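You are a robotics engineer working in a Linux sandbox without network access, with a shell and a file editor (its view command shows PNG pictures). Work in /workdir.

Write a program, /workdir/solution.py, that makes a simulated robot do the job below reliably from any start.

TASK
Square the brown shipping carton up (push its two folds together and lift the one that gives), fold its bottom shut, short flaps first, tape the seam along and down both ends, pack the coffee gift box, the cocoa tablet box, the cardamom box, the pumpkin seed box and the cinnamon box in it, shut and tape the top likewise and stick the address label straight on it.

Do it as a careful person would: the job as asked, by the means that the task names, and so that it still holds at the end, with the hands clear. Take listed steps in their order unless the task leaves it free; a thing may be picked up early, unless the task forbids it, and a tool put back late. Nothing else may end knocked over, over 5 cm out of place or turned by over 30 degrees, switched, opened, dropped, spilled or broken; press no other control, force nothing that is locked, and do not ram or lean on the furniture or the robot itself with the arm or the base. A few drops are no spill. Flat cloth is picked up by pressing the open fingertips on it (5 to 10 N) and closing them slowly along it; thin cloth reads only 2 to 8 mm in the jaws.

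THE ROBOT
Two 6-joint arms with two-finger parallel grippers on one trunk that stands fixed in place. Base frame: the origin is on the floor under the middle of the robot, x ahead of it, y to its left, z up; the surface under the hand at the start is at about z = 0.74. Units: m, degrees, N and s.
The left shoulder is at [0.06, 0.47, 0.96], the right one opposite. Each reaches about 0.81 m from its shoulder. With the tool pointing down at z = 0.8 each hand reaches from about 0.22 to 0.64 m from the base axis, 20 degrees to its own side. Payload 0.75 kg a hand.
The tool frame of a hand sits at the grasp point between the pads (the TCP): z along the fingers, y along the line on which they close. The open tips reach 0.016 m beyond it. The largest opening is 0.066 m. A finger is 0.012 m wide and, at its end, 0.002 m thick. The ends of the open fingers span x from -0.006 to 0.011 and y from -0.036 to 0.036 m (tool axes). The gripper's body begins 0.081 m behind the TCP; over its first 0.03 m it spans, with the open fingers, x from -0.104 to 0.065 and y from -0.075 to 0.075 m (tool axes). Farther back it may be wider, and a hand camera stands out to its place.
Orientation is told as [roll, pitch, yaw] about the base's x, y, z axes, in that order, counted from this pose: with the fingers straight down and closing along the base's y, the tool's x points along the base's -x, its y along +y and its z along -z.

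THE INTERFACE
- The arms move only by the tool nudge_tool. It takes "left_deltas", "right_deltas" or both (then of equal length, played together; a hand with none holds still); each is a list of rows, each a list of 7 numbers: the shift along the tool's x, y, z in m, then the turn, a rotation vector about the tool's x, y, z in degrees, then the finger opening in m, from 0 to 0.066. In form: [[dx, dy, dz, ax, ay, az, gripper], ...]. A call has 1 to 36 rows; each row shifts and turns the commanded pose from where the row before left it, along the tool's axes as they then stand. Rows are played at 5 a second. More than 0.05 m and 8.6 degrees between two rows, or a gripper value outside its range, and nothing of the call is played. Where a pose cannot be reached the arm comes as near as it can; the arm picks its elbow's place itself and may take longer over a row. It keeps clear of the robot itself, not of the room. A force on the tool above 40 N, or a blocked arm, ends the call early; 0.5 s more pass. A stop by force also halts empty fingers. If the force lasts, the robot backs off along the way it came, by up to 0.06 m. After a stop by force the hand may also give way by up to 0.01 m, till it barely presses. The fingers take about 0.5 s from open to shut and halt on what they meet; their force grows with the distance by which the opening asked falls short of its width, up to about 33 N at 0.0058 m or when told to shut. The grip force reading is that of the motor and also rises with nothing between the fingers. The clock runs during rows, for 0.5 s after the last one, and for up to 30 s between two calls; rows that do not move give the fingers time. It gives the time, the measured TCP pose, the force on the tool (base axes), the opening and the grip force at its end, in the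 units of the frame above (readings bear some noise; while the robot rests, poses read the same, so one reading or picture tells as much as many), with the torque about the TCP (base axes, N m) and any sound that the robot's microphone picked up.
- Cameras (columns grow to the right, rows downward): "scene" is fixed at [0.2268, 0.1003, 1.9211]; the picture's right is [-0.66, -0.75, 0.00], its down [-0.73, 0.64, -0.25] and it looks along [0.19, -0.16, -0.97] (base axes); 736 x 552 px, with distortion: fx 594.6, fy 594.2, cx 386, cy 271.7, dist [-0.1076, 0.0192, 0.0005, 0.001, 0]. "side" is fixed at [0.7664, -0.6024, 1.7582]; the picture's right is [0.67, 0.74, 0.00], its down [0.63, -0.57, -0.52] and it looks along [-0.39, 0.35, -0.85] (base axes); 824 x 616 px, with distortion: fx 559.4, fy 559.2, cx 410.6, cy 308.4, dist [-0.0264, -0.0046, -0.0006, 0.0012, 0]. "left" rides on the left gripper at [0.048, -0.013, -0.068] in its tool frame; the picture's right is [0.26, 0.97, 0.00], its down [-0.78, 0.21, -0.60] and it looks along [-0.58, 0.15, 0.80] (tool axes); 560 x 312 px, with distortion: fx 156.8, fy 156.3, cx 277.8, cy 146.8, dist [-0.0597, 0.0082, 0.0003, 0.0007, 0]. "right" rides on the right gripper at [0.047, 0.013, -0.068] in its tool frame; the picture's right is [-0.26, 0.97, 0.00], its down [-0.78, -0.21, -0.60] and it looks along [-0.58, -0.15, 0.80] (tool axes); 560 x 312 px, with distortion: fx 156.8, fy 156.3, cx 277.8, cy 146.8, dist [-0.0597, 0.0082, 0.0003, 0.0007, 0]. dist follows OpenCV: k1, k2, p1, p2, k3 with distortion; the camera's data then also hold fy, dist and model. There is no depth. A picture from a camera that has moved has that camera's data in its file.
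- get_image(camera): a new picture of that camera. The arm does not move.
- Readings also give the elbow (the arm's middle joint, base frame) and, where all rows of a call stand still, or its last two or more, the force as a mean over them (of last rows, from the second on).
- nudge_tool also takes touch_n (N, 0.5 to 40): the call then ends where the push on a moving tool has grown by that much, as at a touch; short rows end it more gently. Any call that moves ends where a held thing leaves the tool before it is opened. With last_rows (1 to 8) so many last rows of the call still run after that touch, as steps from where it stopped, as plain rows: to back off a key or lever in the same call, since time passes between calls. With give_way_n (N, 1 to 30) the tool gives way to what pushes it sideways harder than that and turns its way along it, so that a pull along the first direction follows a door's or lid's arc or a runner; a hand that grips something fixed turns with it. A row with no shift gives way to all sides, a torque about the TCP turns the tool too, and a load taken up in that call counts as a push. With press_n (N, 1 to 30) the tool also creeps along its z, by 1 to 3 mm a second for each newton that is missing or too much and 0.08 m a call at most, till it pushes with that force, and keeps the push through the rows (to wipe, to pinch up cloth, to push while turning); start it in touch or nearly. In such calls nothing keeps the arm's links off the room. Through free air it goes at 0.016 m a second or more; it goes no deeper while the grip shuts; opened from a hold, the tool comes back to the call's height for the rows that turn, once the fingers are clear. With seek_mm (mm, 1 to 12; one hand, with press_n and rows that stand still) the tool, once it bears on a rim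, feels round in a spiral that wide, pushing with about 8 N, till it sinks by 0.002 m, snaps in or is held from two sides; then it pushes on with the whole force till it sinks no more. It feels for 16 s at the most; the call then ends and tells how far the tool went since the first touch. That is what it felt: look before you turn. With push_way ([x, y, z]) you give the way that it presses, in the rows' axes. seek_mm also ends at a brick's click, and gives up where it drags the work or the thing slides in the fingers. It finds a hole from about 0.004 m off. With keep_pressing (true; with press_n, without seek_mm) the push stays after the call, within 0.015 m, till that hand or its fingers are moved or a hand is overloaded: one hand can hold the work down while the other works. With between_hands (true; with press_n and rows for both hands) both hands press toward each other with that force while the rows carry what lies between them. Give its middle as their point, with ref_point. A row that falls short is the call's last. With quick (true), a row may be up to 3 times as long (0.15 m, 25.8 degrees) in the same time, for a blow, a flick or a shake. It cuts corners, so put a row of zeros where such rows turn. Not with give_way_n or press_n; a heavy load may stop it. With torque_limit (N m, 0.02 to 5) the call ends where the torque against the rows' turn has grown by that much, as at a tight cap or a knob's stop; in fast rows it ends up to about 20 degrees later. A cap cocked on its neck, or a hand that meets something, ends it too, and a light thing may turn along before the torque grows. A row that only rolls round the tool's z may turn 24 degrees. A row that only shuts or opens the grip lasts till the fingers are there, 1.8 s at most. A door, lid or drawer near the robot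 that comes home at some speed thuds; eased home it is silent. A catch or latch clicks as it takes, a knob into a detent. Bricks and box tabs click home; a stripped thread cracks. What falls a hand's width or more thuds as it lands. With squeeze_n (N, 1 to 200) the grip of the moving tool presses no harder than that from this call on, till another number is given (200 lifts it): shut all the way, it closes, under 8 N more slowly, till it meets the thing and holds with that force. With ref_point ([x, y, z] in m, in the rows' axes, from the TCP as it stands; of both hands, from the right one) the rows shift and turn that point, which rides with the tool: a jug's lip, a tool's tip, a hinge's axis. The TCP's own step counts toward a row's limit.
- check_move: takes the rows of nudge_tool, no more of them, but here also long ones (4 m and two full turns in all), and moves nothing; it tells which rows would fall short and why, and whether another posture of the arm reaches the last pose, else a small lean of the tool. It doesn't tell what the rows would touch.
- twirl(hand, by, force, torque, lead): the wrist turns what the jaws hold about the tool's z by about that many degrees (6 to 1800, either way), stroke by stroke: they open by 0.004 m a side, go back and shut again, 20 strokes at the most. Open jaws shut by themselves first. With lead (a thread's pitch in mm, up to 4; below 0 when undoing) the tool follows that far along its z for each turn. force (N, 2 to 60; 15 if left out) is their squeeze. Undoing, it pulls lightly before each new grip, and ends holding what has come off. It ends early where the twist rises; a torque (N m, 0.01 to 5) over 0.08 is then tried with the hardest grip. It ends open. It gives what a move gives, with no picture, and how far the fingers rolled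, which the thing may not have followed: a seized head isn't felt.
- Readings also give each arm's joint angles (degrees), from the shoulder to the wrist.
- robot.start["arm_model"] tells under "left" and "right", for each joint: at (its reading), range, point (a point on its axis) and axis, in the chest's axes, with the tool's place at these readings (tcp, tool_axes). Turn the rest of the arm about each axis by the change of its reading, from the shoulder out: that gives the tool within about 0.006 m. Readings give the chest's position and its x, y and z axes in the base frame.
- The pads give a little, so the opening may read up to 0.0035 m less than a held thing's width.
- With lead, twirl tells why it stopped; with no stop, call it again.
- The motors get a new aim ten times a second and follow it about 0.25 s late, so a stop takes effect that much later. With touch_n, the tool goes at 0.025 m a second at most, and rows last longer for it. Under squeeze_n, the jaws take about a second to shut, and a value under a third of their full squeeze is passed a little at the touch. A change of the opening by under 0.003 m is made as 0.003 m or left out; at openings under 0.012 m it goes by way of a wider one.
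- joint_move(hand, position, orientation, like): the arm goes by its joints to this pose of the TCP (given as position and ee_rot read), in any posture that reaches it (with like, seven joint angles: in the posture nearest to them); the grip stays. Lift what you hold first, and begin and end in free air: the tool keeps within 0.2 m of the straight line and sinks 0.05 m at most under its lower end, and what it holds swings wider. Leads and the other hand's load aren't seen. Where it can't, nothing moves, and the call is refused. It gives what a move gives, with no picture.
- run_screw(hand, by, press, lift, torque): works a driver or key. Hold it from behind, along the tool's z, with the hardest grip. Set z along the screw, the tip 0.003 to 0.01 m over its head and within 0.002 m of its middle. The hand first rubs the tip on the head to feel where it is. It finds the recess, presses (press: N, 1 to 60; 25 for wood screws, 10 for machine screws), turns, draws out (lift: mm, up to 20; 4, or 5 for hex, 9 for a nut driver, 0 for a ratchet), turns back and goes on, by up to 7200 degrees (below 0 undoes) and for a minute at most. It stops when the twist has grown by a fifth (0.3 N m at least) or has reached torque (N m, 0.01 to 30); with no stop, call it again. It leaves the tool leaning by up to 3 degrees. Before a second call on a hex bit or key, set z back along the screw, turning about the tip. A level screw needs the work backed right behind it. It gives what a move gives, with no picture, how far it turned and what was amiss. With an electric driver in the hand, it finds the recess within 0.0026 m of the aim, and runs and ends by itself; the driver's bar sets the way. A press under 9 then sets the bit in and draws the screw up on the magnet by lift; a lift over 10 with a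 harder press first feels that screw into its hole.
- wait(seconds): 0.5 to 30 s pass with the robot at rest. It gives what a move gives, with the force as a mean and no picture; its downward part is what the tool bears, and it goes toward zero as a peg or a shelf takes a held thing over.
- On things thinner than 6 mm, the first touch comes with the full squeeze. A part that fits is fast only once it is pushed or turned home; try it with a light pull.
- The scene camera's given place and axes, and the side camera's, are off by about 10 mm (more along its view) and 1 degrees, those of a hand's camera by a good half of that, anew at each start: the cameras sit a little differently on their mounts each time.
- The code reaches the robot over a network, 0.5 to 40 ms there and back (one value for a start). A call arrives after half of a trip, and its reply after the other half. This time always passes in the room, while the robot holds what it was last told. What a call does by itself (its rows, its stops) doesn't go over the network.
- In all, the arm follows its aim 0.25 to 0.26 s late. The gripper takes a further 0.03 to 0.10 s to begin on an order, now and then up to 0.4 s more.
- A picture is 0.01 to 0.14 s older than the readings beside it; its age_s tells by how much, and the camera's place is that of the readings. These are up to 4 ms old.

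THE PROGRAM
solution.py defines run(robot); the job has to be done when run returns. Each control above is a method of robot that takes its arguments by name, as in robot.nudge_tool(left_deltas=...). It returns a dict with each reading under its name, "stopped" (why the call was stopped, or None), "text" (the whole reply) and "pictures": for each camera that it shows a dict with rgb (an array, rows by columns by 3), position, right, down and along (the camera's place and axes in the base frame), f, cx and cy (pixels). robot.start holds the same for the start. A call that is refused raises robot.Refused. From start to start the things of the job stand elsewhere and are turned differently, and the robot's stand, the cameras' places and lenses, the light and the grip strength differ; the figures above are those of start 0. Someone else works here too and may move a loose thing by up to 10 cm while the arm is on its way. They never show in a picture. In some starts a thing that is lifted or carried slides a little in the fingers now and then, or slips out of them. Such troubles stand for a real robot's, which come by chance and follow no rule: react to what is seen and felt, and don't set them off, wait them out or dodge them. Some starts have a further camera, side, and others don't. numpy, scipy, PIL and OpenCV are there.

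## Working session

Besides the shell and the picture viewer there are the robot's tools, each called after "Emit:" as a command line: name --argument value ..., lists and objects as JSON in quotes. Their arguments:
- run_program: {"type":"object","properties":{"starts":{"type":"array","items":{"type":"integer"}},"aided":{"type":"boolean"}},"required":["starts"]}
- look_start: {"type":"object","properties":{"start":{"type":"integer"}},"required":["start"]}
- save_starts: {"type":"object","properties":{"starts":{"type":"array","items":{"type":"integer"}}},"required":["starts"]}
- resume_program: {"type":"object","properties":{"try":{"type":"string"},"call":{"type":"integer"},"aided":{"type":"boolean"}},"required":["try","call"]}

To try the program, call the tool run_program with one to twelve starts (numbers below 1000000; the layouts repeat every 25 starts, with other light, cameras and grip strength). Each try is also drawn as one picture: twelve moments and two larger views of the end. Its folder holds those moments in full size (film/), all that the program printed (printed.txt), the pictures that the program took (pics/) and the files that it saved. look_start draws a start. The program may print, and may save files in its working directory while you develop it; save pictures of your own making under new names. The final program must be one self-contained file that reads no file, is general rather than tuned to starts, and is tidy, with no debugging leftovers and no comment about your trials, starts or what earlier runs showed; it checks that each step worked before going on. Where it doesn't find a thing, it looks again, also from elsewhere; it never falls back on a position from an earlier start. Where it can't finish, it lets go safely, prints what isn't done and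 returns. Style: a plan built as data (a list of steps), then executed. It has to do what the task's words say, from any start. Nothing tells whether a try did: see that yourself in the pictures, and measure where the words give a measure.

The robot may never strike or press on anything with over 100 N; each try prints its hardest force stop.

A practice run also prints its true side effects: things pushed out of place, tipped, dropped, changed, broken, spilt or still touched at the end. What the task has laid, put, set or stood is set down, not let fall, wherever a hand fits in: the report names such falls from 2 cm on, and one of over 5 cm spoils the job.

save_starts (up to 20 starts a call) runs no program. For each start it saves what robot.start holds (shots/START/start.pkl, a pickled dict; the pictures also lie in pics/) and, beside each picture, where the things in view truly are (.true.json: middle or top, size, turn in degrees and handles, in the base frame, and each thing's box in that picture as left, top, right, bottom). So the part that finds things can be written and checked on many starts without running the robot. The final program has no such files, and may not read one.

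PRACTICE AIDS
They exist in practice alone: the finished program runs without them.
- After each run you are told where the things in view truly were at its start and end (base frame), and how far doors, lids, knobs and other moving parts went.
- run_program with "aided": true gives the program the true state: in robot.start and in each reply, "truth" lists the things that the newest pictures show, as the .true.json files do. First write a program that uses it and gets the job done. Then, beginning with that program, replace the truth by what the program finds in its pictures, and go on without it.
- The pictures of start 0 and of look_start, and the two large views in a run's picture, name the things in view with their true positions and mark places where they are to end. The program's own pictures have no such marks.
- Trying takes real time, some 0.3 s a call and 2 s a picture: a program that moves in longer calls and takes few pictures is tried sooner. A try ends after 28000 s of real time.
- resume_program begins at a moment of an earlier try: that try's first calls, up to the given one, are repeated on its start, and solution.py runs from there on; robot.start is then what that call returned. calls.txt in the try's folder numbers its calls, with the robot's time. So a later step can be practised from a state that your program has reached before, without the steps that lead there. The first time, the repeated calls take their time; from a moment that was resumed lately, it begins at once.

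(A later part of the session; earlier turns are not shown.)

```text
start 4019: the program ran to its end; ended at 1209 s after 492 calls; force stops 0; side effects: coffee gift box was let fall 2 cm into its place; picture: runs/130_start4019/film.png
truly, at the start (base frame, m): coffee gift box middle [0.527, 0.46, 0.76], turned -98.0 degrees; brown shipping carton inside top [0.43, 0.085, 0.828], turned -85.0 degrees; cocoa tablet box middle [0.446, 0.326, 0.758], turned 78.0 degrees; cardamom box middle [0.361, 0.478, 0.755], turned -12.0 degrees; pumpkin seed box middle [0.347, -0.441, 0.756], turned -52.0 degrees; cinnamon box middle [0.464, -0.55, 0.754], turned -140.0 degrees; address label middle [0.656, 0.28, 0.815], turned -91.0 degrees; brown shipping carton left bottom flap middle [0.382, 0.115, 0.749], turned to 0.0 degrees (shut 90.0, open 0.0); brown shipping carton left wall middle [0.471, 0.124, 0.749], turned to 2.0 degrees (shut 90.0, open 0.0); brown shipping carton front bottom flap middle [0.381, 0.08, 0.742], turned to 0.0 degrees (shut 90.0, open 0.0); brown shipping carton back bottom flap middle [0.397, -0.089, 0.752], turned to 0.0 degrees (shut 90.0, open 0.0); brown shipping carton right bottom flap middle [0.405, -0.124, 0.745], turned to -0.0 degrees (shut 90.0, open 0.0); brown shipping carton back wall middle [0.491, -0.08, 0.752], turned to 178.0 degrees (shut 90.0, open 0.0); brown shipping carton left top flap middle [0.561, 0.132, 0.749], turned to 0.0 degrees (shut 90.0, open 0.0); brown shipping carton right wall middle [0.494, -0.115, 0.745], turned to 2.0 degrees (shut 90.0, open 0.0); brown shipping carton front top flap middle [0.568, 0.098, 0.742], turned to 0.0 degrees (shut 90.0, open 0.0)
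truly, at the end (base frame, m): brown shipping carton middle [0.365, -0.126, 0.792], turned 159.0 degrees; coffee gift box middle [0.443, -0.117, 0.767], turned 69.0 degrees; brown shipping carton inside top [0.396, -0.045, 0.748], turned 159.0 degrees; cardamom box middle [0.373, 0.012, 0.762], turned -111.0 degrees; pumpkin seed box middle [0.466, -0.024, 0.763], turned 72.0 degrees; cinnamon box middle [0.465, -0.033, 0.793], turned 69.0 degrees; address label middle [0.418, -0.008, 0.845], turned -112.0 degrees
truly, parts that move: brown shipping carton left bottom flap turns from 90 (shut) to 0 (open) degrees: 0 at the start, -1.8 to 172 on the way, 89.7 at the end; brown shipping carton left wall turns from 90 (shut) to 0 (open) degrees: 2 at the start, 2 to 135 on the way, 91.9 at the end; brown shipping carton front bottom flap turns from 90 (shut) to 0 (open) degrees: 0 at the start, -1.5 to 90.4 on the way, 90 at the end; brown shipping carton back bottom flap turns from 90 (shut) to 0 (open) degrees: 0 at the start, -5.3 to 90.3 on the way, 90 at the end; brown shipping carton right bottom flap turns from 90 (shut) to 0 (open) degrees: -0 at the start, -0 to 172 on the way, 89.7 at the end; brown shipping carton back wall turns from 90 (shut) to 0 (open) degrees: 178 at the start, 45 to 178 on the way, 88.1 at the end; brown shipping carton left top flap turns from 90 (shut) to 0 (open) degrees: 0 at the start, -1.4 to 110.8 on the way, 90 at the end; brown shipping carton right wall turns from 90 (shut) to 0 (open) degrees: 2 at the start, 2 to 135 on the way, 91.9 at the end
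Trouble: the cocoa tablet box is not between the fingers

start 4020: the program ran to its end; ended at 1205 s after 479 calls; force stops 1, the hardest at 65 N; side effects: none; picture: runs/130_start4020/film.png
truly, at the start (base frame, m): brown shipping carton middle [0.47, 0.115, 0.742], turned -90.0 degrees; coffee gift box middle [0.381, 0.304, 0.76], turned -93.0 degrees; brown shipping carton inside top [0.425, 0.115, 0.828], turned -90.0 degrees; cocoa tablet box middle [0.365, 0.39, 0.758], turned -90.0 degrees; cardamom box middle [0.564, 0.488, 0.755], turned 156.0 degrees; pumpkin seed box middle [0.386, -0.456, 0.756], turned -98.0 degrees; cinnamon box middle [0.561, -0.448, 0.754], turned 89.0 degrees; address label middle [0.58, 0.36, 0.815], turned -90.0 degrees; brown shipping carton back bottom flap middle [0.376, -0.055, 0.752], turned to 0.0 degrees (shut 90.0, open 0.0); label feeder middle [0.606, 0.36, 0.777], turned -90.0 degrees; brown shipping carton back wall middle [0.47, -0.055, 0.752], turned to 178.0 degrees (shut 90.0, open 0.0); brown shipping carton front bottom flap middle [0.376, 0.115, 0.742], turned to 0.0 degrees (shut 90.0, open 0.0); brown shipping carton left wall middle [0.47, 0.15, 0.749], turned to 2.0 degrees (shut 90.0, open 0.0); brown shipping carton left bottom flap middle [0.38, 0.15, 0.749], turned to 0.0 degrees (shut 90.0, open 0.0); brown shipping carton back top flap middle [0.564, -0.055, 0.752], turned to 0.0 degrees (shut 90.0, open 0.0); brown shipping carton left top flap middle [0.56, 0.15, 0.749], turned to 0.0 degrees (shut 90.0, open 0.0)
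truly, at the end (base frame, m): brown shipping carton middle [0.399, -0.133, 0.792], turned 157.0 degrees; brown shipping carton inside top [0.432, -0.054, 0.748], turned 157.0 degrees; cocoa tablet box middle [0.361, -0.077, 0.765], turned -112.0 degrees; cardamom box middle [0.406, 0.004, 0.762], turned 68.0 degrees; pumpkin seed box middle [0.499, -0.033, 0.763], turned 66.0 degrees; cinnamon box middle [0.495, -0.044, 0.793], turned 72.0 degrees; address label middle [0.451, -0.02, 0.845], turned -112.0 degrees
truly, parts that move: brown shipping carton back bottom flap turns from 90 (shut) to 0 (open) degrees: 0 at the start, -4.2 to 90.4 on the way, 90 at the end; brown shipping carton back wall turns from 90 (shut) to 0 (open) degrees: 178 at the start, 45 to 178 on the way, 87.9 at the end; brown shipping carton front bottom flap turns from 90 (shut) to 0 (open) degrees: 0 at the start, -1.7 to 90.3 on the way, 90 at the end; brown shipping carton left wall turns from 90 (shut) to 0 (open) degrees: 2 at the start, 2 to 135 on the way, 92 at the end; brown shipping carton left bottom flap turns from 90 (shut) to 0 (open) degrees: 0 at the start, -1.2 to 172 on the way, 89.8 at the end; brown shipping carton back top flap turns from 90 (shut) to 0 (open) degrees: 0 at the start, -1.5 to 90.3 on the way, 90.3 at the end; brown shipping carton left top flap turns from 90 (shut) to 0 (open) degrees: 0 at the start, -1.3 to 107.1 on the way, 90 at the end; brown shipping carton front top flap turns from 90 (shut) to 0 (open) degrees: 0 at the start, -3.2 to 90.3 on the way, 90.1 at the end
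Trouble: the cocoa tablet box is not between the fingers

start 4021: the program ran to its end; ended at 337 s after 101 calls; force stops 0; side effects: none; picture: runs/130_start4021/film.png
truly, at the start (base frame, m): brown shipping carton middle [0.47, 0.165, 0.742], turned -90.0 degrees; coffee gift box middle [0.366, 0.616, 0.76], turned 128.0 degrees; brown shipping carton inside top [0.425, 0.165, 0.828], turned -90.0 degrees; cocoa tablet box middle [0.543, 0.53, 0.758], turned 120.0 degrees; cardamom box middle [0.441, 0.321, 0.755], turned -99.0 degrees; pumpkin seed box middle [0.384, -0.411, 0.756], turned -163.0 degrees; cinnamon box middle [0.597, -0.351, 0.754], turned 107.0 degrees; address label middle [0.58, 0.41, 0.815], turned -90.0 degrees; brown shipping carton back bottom flap middle [0.376, -0.005, 0.752], turned to 0.0 degrees (shut 90.0, open 0.0); brown shipping carton back wall middle [0.47, -0.005, 0.752], turned to 178.0 degrees (shut 90.0, open 0.0); brown shipping carton front bottom flap middle [0.376, 0.165, 0.742], turned to 0.0 degrees (shut 90.0, open 0.0); brown shipping carton left bottom flap middle [0.38, 0.2, 0.749], turned to 0.0 degrees (shut 90.0, open 0.0); brown shipping carton left wall middle [0.47, 0.2, 0.749], turned to 2.0 degrees (shut 90.0, open 0.0); label feeder middle [0.606, 0.41, 0.777], turned -90.0 degrees; brown shipping carton back top flap middle [0.564, -0.005, 0.752], turned to 0.0 degrees (shut 90.0, open 0.0); brown shipping carton left top flap middle [0.56, 0.2, 0.749], turned to 0.0 degrees (shut 90.0, open 0.0)
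truly, at the end (base frame, m): brown shipping carton middle [0.263, 0.069, 0.876], turned -77.0 degrees; coffee gift box middle [0.366, 0.616, 0.76], turned 128.0 degrees; brown shipping carton inside top [0.348, 0.089, 0.921], turned -77.0 degrees; cocoa tablet box middle [0.543, 0.53, 0.758], turned 120.0 degrees; cardamom box middle [0.443, 0.34, 0.755], turned -101.0 degrees; pumpkin seed box middle [0.384, -0.411, 0.756], turned -163.0 degrees; cinnamon box middle [0.597, -0.351, 0.754], turned 107.0 degrees; address label middle [0.58, 0.41, 0.815], turned -90.0 degrees; brown shipping carton left bottom flap middle [0.312, 0.145, 0.966], turned to 0.0 degrees (shut 90.0, open 0.0)
truly, parts that move: brown shipping carton back bottom flap turns from 90 (shut) to 0 (open) degrees: 0 at the start, -5.5 to 0.1 on the way, -2.4 at the end; brown shipping carton back wall turns from 90 (shut) to 0 (open) degrees: 178 at the start, 81.9 to 178 on the way, 133.2 at the end; brown shipping carton front bottom flap turns from 90 (shut) to 0 (open) degrees: 0 at the start, 0 to 0.1 on the way, 0.1 at the end; brown shipping carton left bottom flap turns from 90 (shut) to 0 (open) degrees: 0 at the start, 0 to 0 on the way, 0 at the end; brown shipping carton left wall turns from 90 (shut) to 0 (open) degrees: 2 at the start, 2 to 98.1 on the way, 46.8 at the end; brown shipping carton back top flap turns from 90 (shut) to 0 (open) degrees: 0 at the start, -0.2 to 0 on the way, -0.2 at the end; brown shipping carton left top flap turns from 90 (shut) to 0 (open) degrees: 0 at the start, -1.4 to 0 on the way, -1.4 at the end; brown shipping carton front top flap turns from 90 (shut) to 0 (open) degrees: 0 at the start, 0 to 1.4 on the way, 1.4 at the end
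Trouble: the carton does not look as it should
Trouble: the carton does not look as it should
Trouble: the carton does not look as it should
Trouble: the carton does not look as it should

start 4022: the program ran to its end; ended at 1275 s after 518 calls; force stops 0; side effects: coffee gift box was let fall 2 cm into its place; picture: runs/130_start4022/film.png
truly, at the start (base frame, m): brown shipping carton middle [0.483, 0.14, 0.742], turned -93.0 degrees; coffee gift box middle [0.415, 0.305, 0.76], turned -90.0 degrees; brown shipping carton inside top [0.439, 0.142, 0.828], turned -93.0 degrees; cocoa tablet box middle [0.412, 0.396, 0.758], turned 133.0 degrees; cardamom box middle [0.419, 0.507, 0.755], turned -29.0 degrees; pumpkin seed box middle [0.523, -0.485, 0.756], turned -141.0 degrees; cinnamon box middle [0.602, -0.386, 0.754], turned -100.0 degrees; address label middle [0.568, 0.369, 0.815], turned -81.0 degrees; label feeder middle [0.594, 0.373, 0.777], turned -81.0 degrees; brown shipping carton left wall middle [0.485, 0.175, 0.749], turned to 2.0 degrees (shut 90.0, open 0.0); brown shipping carton left bottom flap middle [0.395, 0.179, 0.749], turned to 0.0 degrees (shut 90.0, open 0.0); brown shipping carton left top flap middle [0.575, 0.171, 0.749], turned to 0.0 degrees (shut 90.0, open 0.0); brown shipping carton front bottom flap middle [0.39, 0.145, 0.742], turned to 0.0 degrees (shut 90.0, open 0.0); brown shipping carton front top flap middle [0.577, 0.136, 0.742], turned to 0.0 degrees (shut 90.0, open 0.0)
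truly, at the end (base frame, m): brown shipping carton middle [0.394, -0.137, 0.792], turned 163.0 degrees; coffee gift box middle [0.468, -0.126, 0.767], turned 77.0 degrees; brown shipping carton inside top [0.42, -0.054, 0.748], turned 163.0 degrees; cocoa tablet box middle [0.354, -0.085, 0.765], turned 74.0 degrees; cardamom box middle [0.389, -0.004, 0.762], turned -105.0 degrees; pumpkin seed box middle [0.487, -0.036, 0.763], turned -107.0 degrees; address label middle [0.568, 0.369, 0.815], turned -81.0 degrees
truly, parts that move: brown shipping carton left wall turns from 90 (shut) to 0 (open) degrees: 2 at the start, 2 to 135 on the way, 91.9 at the end; brown shipping carton left bottom flap turns from 90 (shut) to 0 (open) degrees: 0 at the start, -0.6 to 172 on the way, 89.8 at the end; brown shipping carton left top flap turns from 90 (shut) to 0 (open) degrees: 0 at the start, -1.4 to 104.5 on the way, 90 at the end; brown shipping carton front bottom flap turns from 90 (shut) to 0 (open) degrees: 0 at the start, -1.2 to 90.3 on the way, 90 at the end; brown shipping carton front top flap turns from 90 (shut) to 0 (open) degrees: 0 at the start, -7.4 to 90.3 on the way, 90.2 at the end; brown shipping carton back top flap turns from 90 (shut) to 0 (open) degrees: 0 at the start, -1.3 to 90.3 on the way, 90.3 at the end; brown shipping carton back bottom flap turns from 90 (shut) to 0 (open) degrees: 0 at the start, -5.9 to 90.3 on the way, 90 at the end; brown shipping carton back wall turns from 90 (shut) to 0 (open) degrees: 178 at the start, 45 to 178 on the way, 88.1 at the end
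Trouble: the carton is not where it was
Trouble: the tape has not been cut
While letting go: a wrist cannot follow its way
Trouble: a hand is not empty
While letting go: a wrist cannot follow its way
Trouble: a hand is not empty

start 4023: the program ran to its end; ended at 1443 s after 564 calls; force stops 0; side effects: cocoa tablet box was let fall 2 cm into its place; picture: runs/130_start4023/film.png
truly, at the start (base frame, m): brown shipping carton middle [0.47, 0.015, 0.742], turned -90.0 degrees; coffee gift box middle [0.448, 0.207, 0.76], turned 108.0 degrees; brown shipping carton inside top [0.425, 0.015, 0.828], turned -90.0 degrees; cocoa tablet box middle [0.479, 0.324, 0.758], turned 45.0 degrees; cardamom box middle [0.384, 0.423, 0.755], turned -172.0 degrees; pumpkin seed box middle [0.338, -0.568, 0.756], turned 60.0 degrees; cinnamon box middle [0.554, -0.558, 0.754], turned -162.0 degrees; address label middle [0.58, 0.26, 0.815], turned -90.0 degrees; brown shipping carton back bottom flap middle [0.376, -0.155, 0.752], turned to 0.0 degrees (shut 90.0, open 0.0); brown shipping carton left bottom flap middle [0.38, 0.05, 0.749], turned to 0.0 degrees (shut 90.0, open 0.0); brown shipping carton right bottom flap middle [0.38, -0.19, 0.745], turned to -0.0 degrees (shut 90.0, open 0.0); brown shipping carton left wall middle [0.47, 0.05, 0.749], turned to 2.0 degrees (shut 90.0, open 0.0); brown shipping carton front bottom flap middle [0.376, 0.015, 0.742], turned to 0.0 degrees (shut 90.0, open 0.0); brown shipping carton back wall middle [0.47, -0.155, 0.752], turned to 178.0 degrees (shut 90.0, open 0.0); brown shipping carton right wall middle [0.47, -0.19, 0.745], turned to 2.0 degrees (shut 90.0, open 0.0); label feeder middle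 [0.606, 0.26, 0.777], turned -90.0 degrees
truly, at the end (base frame, m): brown shipping carton middle [0.371, -0.139, 0.792], turned 157.0 degrees; coffee gift box middle [0.438, -0.129, 0.767], turned 67.0 degrees; brown shipping carton inside top [0.405, -0.059, 0.748], turned 157.0 degrees; cocoa tablet box middle [0.335, -0.088, 0.765], turned -110.0 degrees; cardamom box middle [0.381, -0.01, 0.762], turned -112.0 degrees; pumpkin seed box middle [0.47, -0.038, 0.763], turned -112.0 degrees; cinnamon box middle [0.464, -0.051, 0.793], turned -109.0 degrees; address label middle [0.422, -0.022, 0.845], turned -114.0 degrees
truly, parts that move: brown shipping carton back bottom flap turns from 90 (shut) to 0 (open) degrees: 0 at the start, -5.3 to 90.4 on the way, 90 at the end; brown shipping carton left bottom flap turns from 90 (shut) to 0 (open) degrees: 0 at the start, -0.7 to 172 on the way, 89.7 at the end; brown shipping carton right bottom flap turns from 90 (shut) to 0 (open) degrees: -0 at the start, -0.4 to 172 on the way, 89.7 at the end; brown shipping carton left wall turns from 90 (shut) to 0 (open) degrees: 2 at the start, 2 to 135 on the way, 92 at the end; brown shipping carton front bottom flap turns from 90 (shut) to 0 (open) degrees: 0 at the start, -2.5 to 90.3 on the way, 90 at the end; brown shipping carton back wall turns from 90 (shut) to 0 (open) degrees: 178 at the start, 45 to 178 on the way, 88 at the end; brown shipping carton right wall turns from 90 (shut) to 0 (open) degrees: 2 at the start, 2 to 135 on the way, 92 at the end; brown shipping carton left top flap turns from 90 (shut) to 0 (open) degrees: 0 at the start, -1.3 to 107.7 on the way, 90 at the end
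Trouble: the seam is not taped all along
```

```bash
cd /workdir; python tools/brief.py 130 8 | cut -c1-260 | head -190
```

```text
== 130_start4012
   label 0.95 [0 41] 0.24; The carton is done | last retrieve_gun
== 130_start4013
  @ tape_near_end 411
      417 want [139 18] 38 true [139 -1 49] al 29 ax [1 -1] lag [19 2 7] slid [-3 0] 0.2 fl 90 90 90 90 rips 0
      418 want [139 15] 46 true [138 -2 51] al 37 ax [2 0] lag [21 3 14] slid [-3 0] 0.2 fl 90 90 90 90 rips 0
      419 want [139 12] 52 true [138 -1 52] al 43 ax [2 0] lag [21 3 21] slid [-3 0] 0.2 fl 90 90 90 90 rips 0
      420 want [139 9] 58 true [137 -1 53] al 49 ax [3 0] lag [23 4 27] slid [-3 0] 0.2 fl 90 90 90 90 rips 0
      421 want [149 4] 62 true [136 -1 53] al 50 ax [3 0] lag [20 3 30] slid [-3 0] 0.2 fl 90 90 90 90 rips 0
      422 want [164 0] 66 true [137 -1 54] al 52 ax [4 0] lag [15 4 32] slid [-3 0] 0.2 fl 90 90 90 90 rips 0
      423 want [179 -4] 66 true [138 -1 53] al 48 ax [4 0] lag [11 5 28] slid [-4 0] 0.2 fl 90 90 90 90 rips 0
      424 want [194 -8] 66 true [136 -2 52] al 42 ax [4 0] lag [9 5 22] slid [-4 0] 0.2 fl 90 90 90 90 rips 0
     TROUBLE 426 tape_near_end the tape has not been cut
     at 426 th=92 c [421 -54 792] yaw=-21.1 roll=180 bb=90 bt=90 ft=90 lt=90 rt=90 lag [0 -1 -4] [0 4 -6]
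   let_go:SND 430 snap; label 0.95 [-2 41] 0.36; The carton is done | last retrieve_gun
== 130_start4014
   tape_near_end:SND 395 snap rip; label 0.95 [0 39] -0.46; The carton is done | last retrieve_gun
== 130_start4015
   rub_label:REACH 483; label 0.95 [0 42] 0.73; The carton is done | last retrieve_gun
== 130_start4016
    confirm 266 pump hand 0.11; label 0.95 [-2 38] 0.00; The carton is done | last retrieve_gun
== 130_start4017
   tape_seam:SND 154 snap rip;  orange [0.75 0.75 0.02 0.03 0.6 0.75];  orange [0.54 0.52 0.02 0.02 0.52 0.6 ]
  @ check_tape 181
     done 1s 181 STALE th=92 c [431 -32 876] yaw=156.1 roll=0 bb=90 fb=90 lb=92 rb=92 lag [-7 -3 -2] [-2 0 2]
      seen 182 [427 -30] [156 93 90 90 90 90] err [-3 1] yaw -0.2 th 1.0 match 0.90
      orange [0.73 0.72 0.7 0.69 0.67 0.68]
      orange [0.53 0.58 0.61 0.63 0.6 0.55]
      orange [0.99 0.94 0.92 0.93]
      orange [0.75 0.75 0.02 0.03 0.6 0.75]
      orange [0.54 0.52 0.02 0.02 0.52 0.6 ]
     TROUBLE 186 check_tape the seam is not taped all along
     at 186 STALE th=92 c [431 -31 876] yaw=156.0 roll=0 fb=90 lb=92 rb=92 lag [-5 -2 -2] [0 -1 3]
    confirm 378 pump hand 0.27; label 0.95 [-2 41] 0.12; The carton is done | last retrieve_gun
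== 130_start4018
  @ pack_box_coco 244
      seen 244 [399 2] [157 87 0 0 0 0] err [-3 1] yaw -0.3 th -4.8 match 0.74
      confirm 244 coff scene 0.00
     done 7s 244 th=92 c [402 1 792] yaw=-22.3 roll=180 lag [-4 0 -1] [-5 -2 0]
      confirm 248 coco hand 0.75
      over 248 coco [351 289] 296 err [-3 -1] -2.5
     room [59]
      coco lifted 254 hand [-63 -57 59] tilt 0 lag [1 0 -1] gap 0.0
     TROUBLE 254 pack_box_coco the cocoa tablet box is not between the fingers
     at 254 th=92 c [402 1 792] yaw=-22.4 roll=180 bb=90 fb=90 rb=90 lag [-1 0 -1] [-5 -2 1]
   label 0.95 [-2 42] -0.33; The carton is done | last retrieve_gun
== 130_start4019
    orange [0.13 0.05 0.08 0.14 0.2 0.23]; pack_box_coco:STOP 244 row 6 (left hand): the held thing left the tool; the commande
  @ pack_box_coco 232
      confirm 232 coff scene 0.07
     done 8s 232 th=92 c [402 5 792] yaw=-20.4 roll=180 lag [-1 -2 3] [-5 -4 8]
      confirm 238 coco hand 0.84
      over 238 coco [449 333] 346 err [1 -1] -2.3
     room [52]
     STOP 244 stopped in row 6 (left hand): the held thing left the tool; the commanded pose is now the
      coco lifted 245 hand [12 2 62] tilt 0 lag [0 -1 1] gap 0.0
     TROUBLE 245 pack_box_coco the cocoa tablet box is not between the fingers
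     at 245 th=92 c [402 4 792] yaw=-20.6 roll=180 bb=90 rb=90 lag [-1 -1 1] [-5 -4 8]
    confirm 279 card hand 0.12;  orange [0.05 0.09 0.16 0.22 0.26 0.29]; label 0.62 [-3 47] 0.22; The carton is done | last retrieve_gun
== 130_start4020
   pack_box_coco:STOP 251 row 6 (left hand):  65 N 
  @ pack_box_coco 244
      confirm 244 coff scene 0.12
     done 6s 244 th=92 c [405 0 792] yaw=-22.1 roll=180 lag [-3 -3 3] [-3 0 2]
      confirm 248 coco hand 0.83
      over 248 coco [353 392] 178 err [-3 -1] -2.0
     room [52]
     STOP 251 stopped in row 6 (left hand): the force on the tool passed its limit at 65 N (the readings
      coco lifted 253 hand [-50 -29 61] tilt 0 lag [-1 1 0] gap 0.0
     TROUBLE 253 pack_box_coco the cocoa tablet box is not between the fingers
     at 253 th=92 c [405 0 792] yaw=-22.2 roll=180 bb=90 rb=90 lag [1 0 0] [-3 0 2]
   label 0.95 [-2 39] 0.71; The carton is done | last retrieve_gun
== 130_start4021
  @ stand_carton_up 47
      seen 61 [368 -60] [105 55 0 9 -7 3] err [28 -85] yaw 1.4 th 8.5 match 0.33 0.14 0.19
      seen 61 [380 152] [15 28 0 0 0 0] err [40 127] yaw -88.0 th -18.7 match 0.05 0.00 0.04
      seen 61 [393 -35] [96 30 -7 6 0 0] err [53 -60] yaw -7.4 th -17.2 match 0.15 0.18 0.17
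      seen 61 [392 -40] [93 31 -1 5 1 1] err [52 -65] yaw -10.1 th -15.4 match 0.13 0.18 0.17
      seen 61 [340 25] [104 48 1 -1 0 -1] err [0 0] yaw 0.3 th 1.7 match 0.32 0.36 0.58
      seen 61 [367 -62] [103 59 1 9 -6 2] err [26 -87] yaw -0.4 th 11.7 match 0.28 0.24 0.22
      seen 61 [527 210] [11 33 0 0 0 0] err [187 185] yaw 87.9 th -13.7 match 0.00 0.00 0.06
      seen 61 [563 266] [-35 38 0 0 0 0] err [223 241] yaw 41.5 th -8.7 match 0.00 0.00 0.25
     TROUBLE 61 stand_carton_up the carton does not look as it should
     at 61 th=47 c [340 25 876] yaw=103.3 roll=0 lag [-2 0 4] [-3 -5 4]
  @ review 68
      seen 72 [483 156] [-36 7 0 0 0 0] err [142 131] yaw 40.5 th -40.3 match 0.10 0.00 0.56
      seen 72 [482 156] [-36 7 0 0 0 0] err [142 131] yaw 40.5 th -40.3 match 0.10 0.00 0.56
      seen 72 [482 156] [-36 7 0 0 0 0] err [142 131] yaw 40.5 th -40.0 match 0.10 0.00 0.56
      seen 72 [482 156] [-36 7 0 0 0 0] err [142 131] yaw 40.5 th -39.9 match 0.11 0.00 0.56
      seen 72 [493 208] [22 35 0 0 0 0] err [153 183] yaw -81.7 th -11.9 match 0.00 0.00 0.05
      seen 72 [482 155] [-36 7 0 0 0 0] err [142 130] yaw 40.5 th -39.5 match 0.09 0.01 0.57
      seen 72 [350 8] [91 41 0 -6 -1 -5] err [10 -17] yaw -12.4 th -5.3 match 0.19 0.17 0.27
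      seen 72 [367 -63] [102 59 1 9 -5 2] err [27 -88] yaw -1.1 th 12.6 match 0.24 0.24 0.21
     TROUBLE 72 review the carton does not look as it should
     at 72 th=47 c [340 25 876] yaw=103.3 roll=0 lag [-2 -1 -1] [-4 -4 1]
  @ review 79
      seen 83 [482 156] [-36 7 0 0 0 0] err [142 131] yaw 40.6 th -40.0 match 0.10 0.00 0.58
      seen 83 [482 156] [-36 7 0 0 0 0] err [142 131] yaw 40.6 th -39.9 match 0.11 0.00 0.57
      seen 83 [482 156] [-36 7 0 0 0 0] err [142 131] yaw 40.6 th -39.7 match 0.10 0.00 0.57
      seen 83 [482 156] [-36 7 0 0 0 0] err [142 131] yaw 40.6 th -39.7 match 0.11 0.00 0.57
      seen 83 [518 199] [14 36 0 0 0 0] err [178 174] yaw -89.6 th -11.2 match 0.00 0.00 0.05
      seen 83 [482 156] [-36 7 0 0 0 0] err [142 131] yaw 40.6 th -39.4 match 0.10 0.00 0.58
      seen 83 [350 9] [91 42 0 -6 -1 0] err [10 -16] yaw -12.0 th -5.2 match 0.19 0.20 0.28
      seen 83 [366 -62] [103 59 1 9 -6 2] err [26 -87] yaw -0.5 th 11.8 match 0.25 0.23 0.22
     TROUBLE 83 review the carton does not look as it should
     at 83 th=47 c [340 25 876] yaw=103.3 roll=0 lag [-2 -1 -1] [-3 -4 0]
  @ review 90
      seen 94 [482 156] [-36 6 0 0 0 0] err [142 131] yaw 40.8 th -40.6 match 0.10 0.00 0.58
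      seen 94 [482 156] [-36 6 0 0 0 0] err [142 131] yaw 40.8 th -40.5 match 0.10 0.00 0.58
      seen 94 [482 156] [-36 7 0 0 0 0] err [142 131] yaw 40.8 th -40.3 match 0.10 0.00 0.58
      seen 94 [482 156] [-36 7 0 0 0 0] err [142 131] yaw 40.8 th -40.3 match 0.11 0.00 0.58
      seen 94 [538 118] [-29 7 0 0 0 0] err [198 93] yaw 47.2 th -39.5 match 0.22 0.00 0.11
      seen 94 [481 156] [-36 7 0 0 0 0] err [141 131] yaw 40.8 th -39.7 match 0.09 0.00 0.58
      seen 94 [351 7] [90 41 0 -8 -1 -7] err [11 -18] yaw -12.8 th -5.4 match 0.19 0.16 0.28
      seen 94 [394 -42] [92 31 1 4 1 1] err [54 -67] yaw -10.9 th -15.8 match 0.09 0.18 0.13
     TROUBLE 94 review the carton does not look as it should
     at 94 th=47 c [340 25 876] yaw=103.3 roll=0 lag [-2 -2 -2] [-3 -6 1]
    | last let_go
== 130_start4022
  @ tape_far_end 137
      seen 140 [417 -34] [158 90 90 90 90 90] err [-3 -2] yaw 0.6 th -1.7 match 0.63
     measured [178 30 7] ['0.70', '0.61'] 141 roller in hand [179 30 6] turn [-0.4 -2.1 -0.9] gap 0.0218 lag [0 0 0] [19 29 65 -87 -47 80]
      143 want [-139 20] 84 true [-138 2 14] al 81 ax [0 -1] lag [-13 -3 -12] slid [-2 3] -0.5 fl 90 90 rips 1
      144 want [-139 38] 83 true [-138 1 28] al 80 ax [-1 -1] lag [-13 -3 -14] slid [-2 3] -0.5 fl 90 90 rips 1
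      145 want [-139 56] 82 true [-139 0 49] al 79 ax [-1 -1] lag [-13 -3 -14] slid [-2 3] -0.5 fl 90 90 rips 1
      146 want [-116 90] 83 true [-120 6 88] al 83 ax [-1 -2] lag [-6 3 -11] slid [-2 3] -0.5 fl 90 90 rips 0
      seen 147 [417 -29] [157 91 90 90 90 90] err [-3 3] yaw -0.4 th -0.7 match 0.38
     TROUBLE 148 tape_far_end the carton is not where it was
     at 148 th=92 c [420 -32 876] yaw=157.2 roll=0 bb=90 fb=90 lb=91 rb=91 lag [-1 -7 33] [7 0 -11]
   let_go:SND 152 snap
  @ tape_near_end 478
      484 want [139 18] 38 true [139 -3 48] al 31 ax [1 1] lag [17 -1 6] slid [-5 2] 0.6 fl 90 90 90 rips 0
      485 want [139 15] 46 true [138 -3 51] al 38 ax [2 1] lag [19 0 13] slid [-5 2] 0.6 fl 90 90 90 rips 0
      486 want [139 12] 52 true [136 -6 52] al 44 ax [3 1] lag [20 0 19] slid [-5 2] 0.6 fl 90 90 90 rips 0
      487 want [139 9] 58 true [137 -5 53] al 51 ax [3 1] lag [21 1 25] slid [-5 2] 0.7 fl 90 90 90 rips 0
      488 want [149 4] 62 true [137 -4 54] al 53 ax [4 2] lag [17 2 30] slid [-5 2] 0.7 fl 90 90 90 rips 0
      489 want [164 0] 66 true [137 -3 54] al 53 ax [4 1] lag [12 3 31] slid [-5 2] 0.7 fl 90 90 90 rips 0
      490 want [179 -4] 66 true [137 -4 54] al 50 ax [5 2] lag [6 3 30] slid [-5 2] 0.7 fl 90 90 90 rips 0
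      491 want [194 -8] 66 true [139 -4 52] al 46 ax [4 1] lag [6 3 25] slid [-5 2] 0.7 fl 90 90 90 rips 0
     TROUBLE 493 tape_near_end the tape has not been cut
     at 493 th=92 c [425 -51 792] yaw=-17.2 roll=180 bb=90 rb=90 bt=90 ft=90 lt=90 rt=90 lag [3 4 -6] [0 0 -8]
   let_go:SND 497 snap; While letting go: a wrist cannot follow its 
  @ review 499
     PRINT Trouble: the tape has not been cut
     SND 497 snap
     PRINT While letting go: a wrist cannot follow its way
     done 0s 499 th=92 c [425 -51 792] yaw=-17.2 roll=180 rt=90 lag [3 3 0] [0 2 -7]
     TROUBLE 499 review a hand is not empty
     at 499 th=92 c [425 -51 792] yaw=-17.2 roll=180 rt=90 lag [3 3 0] [0 2 -7]
   While letting go: a wrist cannot follow its 
  @ review 502
     PRINT Trouble: a hand is not empty
     PRINT While letting go: a wrist cannot follow its way
     done 0s 502 th=92 c [425 -51 792] yaw=-17.2 roll=180 rt=90 lag [2 3 0] [1 2 -7]
     TROUBLE 502 review a hand is not empty
     at 502 th=92 c [425 -51 792] yaw=-17.2 roll=180 rt=90 lag [2 3 0] [1 2 -7]
    | last let_go
== 130_start4023
   tape_seam:SND 154 snap rip;  orange [0.3 0.21 0.15 0.07 0.07 0.09];  orange [0.36 0. 0.02 0.5 0.55 0.6 ];  orange [0.66 0.01 0.01 0.54 0.59 0.64]
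  @ check_tape 183
     done 1s 183 STALE th=92 c [427 -40 876] yaw=157.5 roll=0 bb=90 fb=90 lb=92 rb=92 lag [-7 -3 1] [0 1 1]
      seen 184 [423 -41] [157 91 90 90 90 90] err [-3 -1] yaw -0.2 th -1.0 match 0.83
      orange [0.3 0.21 0.15 0.07 0.07 0.09]
      orange [0.57 0.59 0.62 0.63 0.61 0.51]
      orange [0.9 0.89 0.88 0.87]
      orange [0.36 0. 0.02 0.5 0.55 0.6 ]
      orange [0.66 0.01 0.01 0.54 0.59 0.64]
     TROUBLE 188 check_tape the seam is not taped all along
     at 188 STALE th=92 c [427 -40 876] yaw=157.5 roll=0 bb=90 fb=90 lb=92 rb=92 lag [-3 -1 1] [1 1 1]
    orange [0.29 0.22 0.15 0.08 0.06 0.11];  orange [0.22 0.13 0.07 0.08 0.11 0.16]; rub_label:REACH 561; label 0.95 [0 41] -0.99; The carton is done | last retrieve_gun
```

```bash
cd /workdir; sed -n 8,36p runs/130_start4021/log.txt | cut -c1-200; ls runs/130_start4021 runs/130_start4021/film | tr '\n' ' '; cat src/f_square.py
```

```text
  confirm 4 coco scene 0.17
  gauge [ 1 -2] -0.17 edge 0.272 tape [5 1] 1.1 addr [-2 -2] 0.4 coff [-1 -3] 1.1 card [-1 -1] -0.2 pump [0 3] 3.1 cinn [-1  2] 0.8 coco [-1 -1] -1.4
   left [ 0.4  0.4 -0.  -2.3  0.   0.7] [ 1 -5 -3] [ 0.1 -0.1] [ 3  1 -4]
   right [ 0.5 -0.4  0.5 -2.7 -0.3 -0.3] [ 0  2 -3] [-0.2  0.1] [ 4  1 -3]
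done 39s 31 STALE th=2 o [472 163 742] yaw=-0.2 tilt=0 roll=90 lag [-2 -1  4] [-1  0  0]
MARK 31 make_room
done 0s 31 STALE th=2 o [472 163 742] yaw=-0.2 tilt=0 roll=90 lag [-2 -1  4] [-1  0  0]
MARK 31 open_carton
push 39 | [455 286 739] lag [ 5 26 -4] F [ 1 23 -2] | [ 458 -128  741] lag [ 14 -27 -10] F [  0 -23  -1]
lift 40 | [456 285 739] lag [ 2 18 -4] F [-3 15 -2] | [ 457 -119  799] lag [ 12 -22 -11] F [ -2 -16  -4]
wide 41 | [456 144 794] lag [-1  5 -6] F [ 1  4 -6] | [ 459 -115  894] lag [ 3 -4  5] F [8 0 2]
wide 41  th=98 o [473  24 771] yaw=-0.0 tilt=14 roll=90 lag [-1  5 -6] [ 3 -4  5]
  seen 47 [471 143] [-1 31  0  0  0  0] err [-1  0] yaw 0.0 th 0.3 match 0.86 0.75 0.95
  seen 47 [472 144] [  0 -11   0   0   0   0] err [1 1] yaw 1.2 th -41.4 match 0.73 0.48 0.28
done 5s 47  th=30 o [471 143 742] yaw=-0.7 tilt=0 roll=90 lag [-1  0  0] [1 0 0]
MARK 47 stand_carton_up
pinch 0.0026 51  th=21 o [508 158 797] yaw=1.2 tilt=26 roll=64 bb=-6 lag [-1  0  3] [ 0 -1 -3]
hang [350  30   0] 52  th=47 c [341  34 895] yaw=101.9 tilt=4 roll=4 bb=-4 lag [-2  0  4] [ 1 -5  7]
up 0.011 55  th=47 c [340  25 876] yaw=103.3 tilt=0 roll=0 bb=-4 lag [-2  0  4] [ 0 -4 16]
  seen 61 [471 -39] [102  36   2  -3  -5   0] err [131 -65] yaw -0.8 th -10.6 match 0.20 0.13 0.02
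  seen 61 [368 -60] [105  55   0   9  -7   3] err [ 28 -85] yaw 1.4 th 8.5 match 0.33 0.14 0.19
  seen 61 [380 152] [15 28  0  0  0  0] err [ 40 127] yaw -88.0 th -18.7 match 0.05 0.00 0.04
  seen 61 [393 -35] [96 30 -7  6  0  0] err [ 53 -60] yaw -7.4 th -17.2 match 0.15 0.18 0.17
  seen 61 [392 -40] [93 31 -1  5  1  1] err [ 52 -65] yaw -10.1 th -15.4 match 0.13 0.18 0.17
  seen 61 [340  25] [104  48   1  -1   0  -1] err [0 0] yaw 0.3 th 1.7 match 0.32 0.36 0.58
  seen 61 [367 -62] [103  59   1   9  -6   2] err [ 26 -87] yaw -0.4 th 11.7 match 0.28 0.24 0.22
  seen 61 [527 210] [11 33  0  0  0  0] err [187 185] yaw 87.9 th -13.7 match 0.00 0.00 0.06
  seen 61 [563 266] [-35  38   0   0   0   0] err [223 241] yaw 41.5 th -8.7 match 0.00 0.00 0.25
TROUBLE 61 stand_carton_up the carton does not look as it should
runs/130_start4021: calls.txt film film.png fit047.jpg fit061.jpg fit072.jpg fit083.jpg fit094.jpg lib.py log.txt marks.pkl pics printed.txt replies.pkl solution.py  runs/130_start4021/film: 00_0s.png 01_34s.png 02_61s.png 03_77s.png 04_94s.png 05_122s.png 06_144s.png 07_173s.png 08_200s.png 09_236s.png 10_281s.png 11_337s.png 

# --------------------------------------------------------------------------- squaring the carton up

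AJAR = 15  # so far the lying carton stays open, at least, once its creases have given
FIRST_SITE = Site(vec(0.39, -0.06, 0), 105, ON_FLAPS, 45)  # where it is stood up
CRAMPED = 0.36  # with the wrist nearer to the shoulder, an arm cannot press well along the table


def at_flat(site, way, y, z, lean, x=0):
    """The left fingertips (way 1) or the right ones, so far to their own side of the lying carton and over the table."""
    axes = rot_z(site.yaw)
    return tips_at(site.centre + axes @ vec(x - 0.015, way * y, TABLE + z), axes @ aim(vec(0, -way * sin(lean), -cos(lean)), x=way * Y), 0.04)


def make_room(job):
    """Slide the flat carton away from where it cramps an arm, or from a thing that leaves no room beside its folds."""
    rig, start = job.rig, job.site

    def beside(site, out):
        return at_flat(site, 1, LENGTH / 2 + out, 0, 7), at_flat(site, -1, LENGTH / 2 + WIDTH + out, 0, 7)

    def pressing(site, z):
        return at_flat(site, 1, 0.06, z, 5), at_flat(site, -1, 0.16, z, 5)

    room = clearance(np.vstack([hand_at(pose) for pose in beside(start, -0.01)]), job.obstacles(job.loose))[0]
    cramped = min(map(Arm.reach, rig.arms.values(), beside(start, 0))) < CRAMPED
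    if start.level != LYING or start.opening > 5 or (room > -0.007 and not cramped):
        return
    end = start._replace(centre=vec(0.46, start.centre[1], 0), yaw=0) if cramped else start
    end = job.room_for(end, *beside(end, 0.017), margin=0)
    beyond = end._replace(centre=end.centre + 0.008 * unit(end.centre - start.centre + 1e-9))
    rig.swing(PARKED, PARKED)
    rig.swing(*pressing(start, 0.12))
    rig.move(*pressing(start, 0.03))
    rig.settle()
    rig.move(*pressing(start, 0), step=0.003)
    rig.follow([pressing(beyond, -0.002), pressing(end, 0.03)], step=0.005)
    rig.back_off(0.12)
    job.inspect(Carton(end, wall_doubt=0))
    angles('slid to %s' % mm(end.centre))


def open_carton(job):
    """Push the folds of the flat carton together and lift the right one, so that the creases give."""
    rig, (origin, yaw, level, opening) = job.rig, job.site
    if level != LYING or opening > AJAR:
        return
    axes, hand, ajar = rot_z(yaw), partial(at_flat, job.site), opening if opening > 5 else 0
    shift = np.clip(origin[1] + 0.06, 0.02, 0.15)  # lets both hands reach when the walls stand
    outward = max(0.335 - (origin + axes @ vec(-0.1, -0.076, 0))[0], 0)  # leaves room for a hand at the near flaps

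    def at_folds(out, left_z, right_z, lean=5, angle=ajar):
        return (hand(1, LENGTH / 2 + out, left_z, lean),
                hand(-1, LENGTH / 2 + WIDTH * cos(angle) + out, right_z + WIDTH * sin(angle), lean))

    def opened(angle, x, slack=0):
        slid, share = shift * ramp(angle, 30, 90), ramp(angle, 35, 85)
        return (hand(1, LENGTH / 2 - 0.06 * share * cos(angle) + slack - slid, 0.06 * share * sin(angle), 15 + 23 * share, x),
                hand(-1, LENGTH / 2 + WIDTH * cos(angle) + 0.002 + slid, WIDTH * sin(angle) - 0.02 * share, 15 + 13 * share, x))

    def squeezed(angle, force):
        """Fingers at the table bear on it, or they would ride up over the folds."""
        left, right = at_folds(0.001, 0, 0.001, 15, max(angle, ajar))
        push = force * unit(right.p - left.p)
        return rig.left.pushing(left, push - 2.5 * Z), rig.right.pushing(right, -push - (0 if angle else 1.5) * Z)

    rig.swing(PARKED, PARKED)
    rig.swing(*at_folds(-0.01, 0.12, 0.12))
    rig.move(*at_folds(-0.005, 0.03, 0.035))
    rig.settle()
    rig.follow([at_folds(0, 0.018, 0.022), at_folds(0.017, 0.015, 0.018), at_folds(0.017, -0.001, -0.002)], step=0.005)
    rig.move(*squeezed(0, 6), step=0.005)
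    for force in (21, 27, 32):
        rig.move(*squeezed(0, force), step=0.005, rest=2)
        forces('push')
        apart = norm(rig.left.tips - rig.right.tips)
        require(ajar or apart > LENGTH + WIDTH - 0.012, "the fingers have slipped over the carton's folds")
        rig.follow([squeezed(8, force), squeezed(16, force), squeezed(23, 0.7 * force)], step=0.003)
        forces('lift')
        if ajar or norm(rig.left.tips - rig.right.tips) < apart - 0.0035 or DRY:
            break
        rig.move(*squeezed(0, 8), step=0.005)
    else:
        raise Trouble("the carton's creases do not give")
    rig.follow([opened(angle, outward * ramp(angle, 35, 85)) for angle in (30, 40, 50, 60, 70, 80, 86)], step=0.008)
    forces('wide'); angles('wide')
    rig.follow([opened(angle, outward, 0.02) for angle in (76, 65, 50, 35)], step=0.012)
    rig.back_off(0.15)
    job.inspect(*(Carton(Site(origin + outward * axes[:, 0], yaw, LYING, angle), wall_doubt=12) for angle in (24, 6)))
    require(job.site.opening > AJAR, "the carton has stayed flat")


def holds_flap(arm):
    return 0.001 < arm.gap < 0.006


def stand_carton_up(job):
    """Take the carton by its upper bottom flap and stand it on its top flaps."""
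    rig, (centre, yaw, level, opening) = job.rig, job.site
    if level != LYING:
        return
    origin, axes = centre + TABLE * Z, rot_z(yaw)
    site = FIRST_SITE
    edge, grip = (LONG_HINGE + FLAP) * X, vec(-0.101, -0.095, SHEET + WIDTH * sin(opening))
    slant = 32 + 14 * ramp(centre[1], 0.05, 0.13)  # of the fingers on the flap: it lets the hand reach farther to the left

    def raised(angle, pitch, gap=0):
        return Pose(origin + axes @ (edge + rot_y(angle) @ (grip - edge)), axes @ rot_y(pitch) @ aim(heading(slant), y=-Z), gap)

    def carried(angle, lift):
        """The flap gives under the carton's weight, so the fingers turn ahead of it."""
        pose, share = raised(angle, angle + 7), ramp(angle, 24, 80)
        foot, turn = origin + axes @ edge, site.yaw - 90 - yaw
        shift = flat(site.at(grip[1] + WIDTH * cos(opening), WIDTH / 2, 0) - foot - rot_z(turn) @ (raised(90, 90).p - foot))
        return Pose(foot + shift * share + rot_z(turn * share) @ (pose.p - foot) + lift * Z, rot_z(turn * share) @ pose.R, 0)

    site, astride = job.room_for(site, right=carried(90, 0.02), margin=0.035), shifted(raised(0, 45, OPEN), -0.012 * axes[:, 0])
    rig.swing(right=[shifted(backed(astride, 0.06), 0.08 * Z), backed(astride, 0.06)])
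    rig.settle("right")
    rig.move(right=[astride, raised(8, 40, 0.05), raised(16, 34, 0.03), raised(24, 32)], step=0.012, rest=4)
    angles('pinch %.4f'%rig.right.gap)
    require(holds_flap(rig.right), "the flap is not between the fingers")
    rig.move(right=[carried(55, 0.025), carried(72, 0.06), carried(90, 0.085), carried(90, 0.04)], step=0.015, turn=4, rest=3, by_joints=True)
    angles('hang %s'%mm(site.centre))
    hanging = rig.right.lag[2]
    for lift in np.arange(0.025, -0.011, -0.007):
        rig.move(right=carried(90, lift), step=0.007, rest=0)
        if rig.right.lag[2] > hanging + 0.006:
            break
    angles('up %.3f'%lift)
    rig.grip(right=0.03)
    rig.move(right=backed(rig.right.goal, 0.09))
    job.inspect(*(Carton(site._replace(opening=angle), wall_doubt=8) for angle in (30, 45)), Carton(job.site))
    require(job.site.level == ON_FLAPS, "the carton does not stand")


def pinching_short_flaps(site, up, gap):
    return [Pose(site.at(way * LENGTH / 2, way * 0.01, up), aim(site.across * sin(tilt) - Z * cos(tilt), x=-site.across), gap)
            for way, tilt in ((1, 12), (-1, 18))]


def pinch_flaps(rig, pinching):
    """Bring both hands down over two standing flaps and close them."""
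    rig.swing(*(backed(pose, 0.07) for pose in pinching(0.113, 0.04)))
    rig.settle()
    rig.move(*pinching(0.113, 0.04), step=0.012)
    rig.grip(left=0, right=0)
    require(all(map(holds_flap, rig.arms.values())), "a flap is not between the fingers")


def set_down(rig, pinching):
    rig.move(*pinching(0.106, 0), step=0.005)
    rig.grip(left=0.03, right=0.03)
    rig.back_off(0.07)


def square_carton(job):
    """Hold the carton by its short flaps and bend it past square, as it springs back."""
    rig = job.rig
    if abs(job.site.opening - 90) < 12:
        return
    pinch_flaps(rig, partial(pinching_short_flaps, job.site))
    square = job.room_for(Site(vec(0.41, -0.015, 0), 92, ON_FLAPS))
    past = job.room_for(Site(square.centre, 88, ON_FLAPS, 143))
    stages = [vec(*site.centre, site.yaw, site.opening) for site in (job.site, square, past, square)]
    for one, other in zip(stages, stages[1:]):
        rig.follow([pinching_short_flaps(Site(v[:3], v[3], ON_FLAPS, v[4]), 0.128, 0) for v in np.linspace(one, other, 5)],
                   step=0.012, turn=5)
        angles('stage')
    set_down(rig, partial(pinching_short_flaps, square))
    job.inspect(*(Carton(square._replace(opening=angle), wall_doubt=8) for angle in (87, 70)))
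    require(abs(job.site.opening - 90) < 12, "the carton is not square")
```

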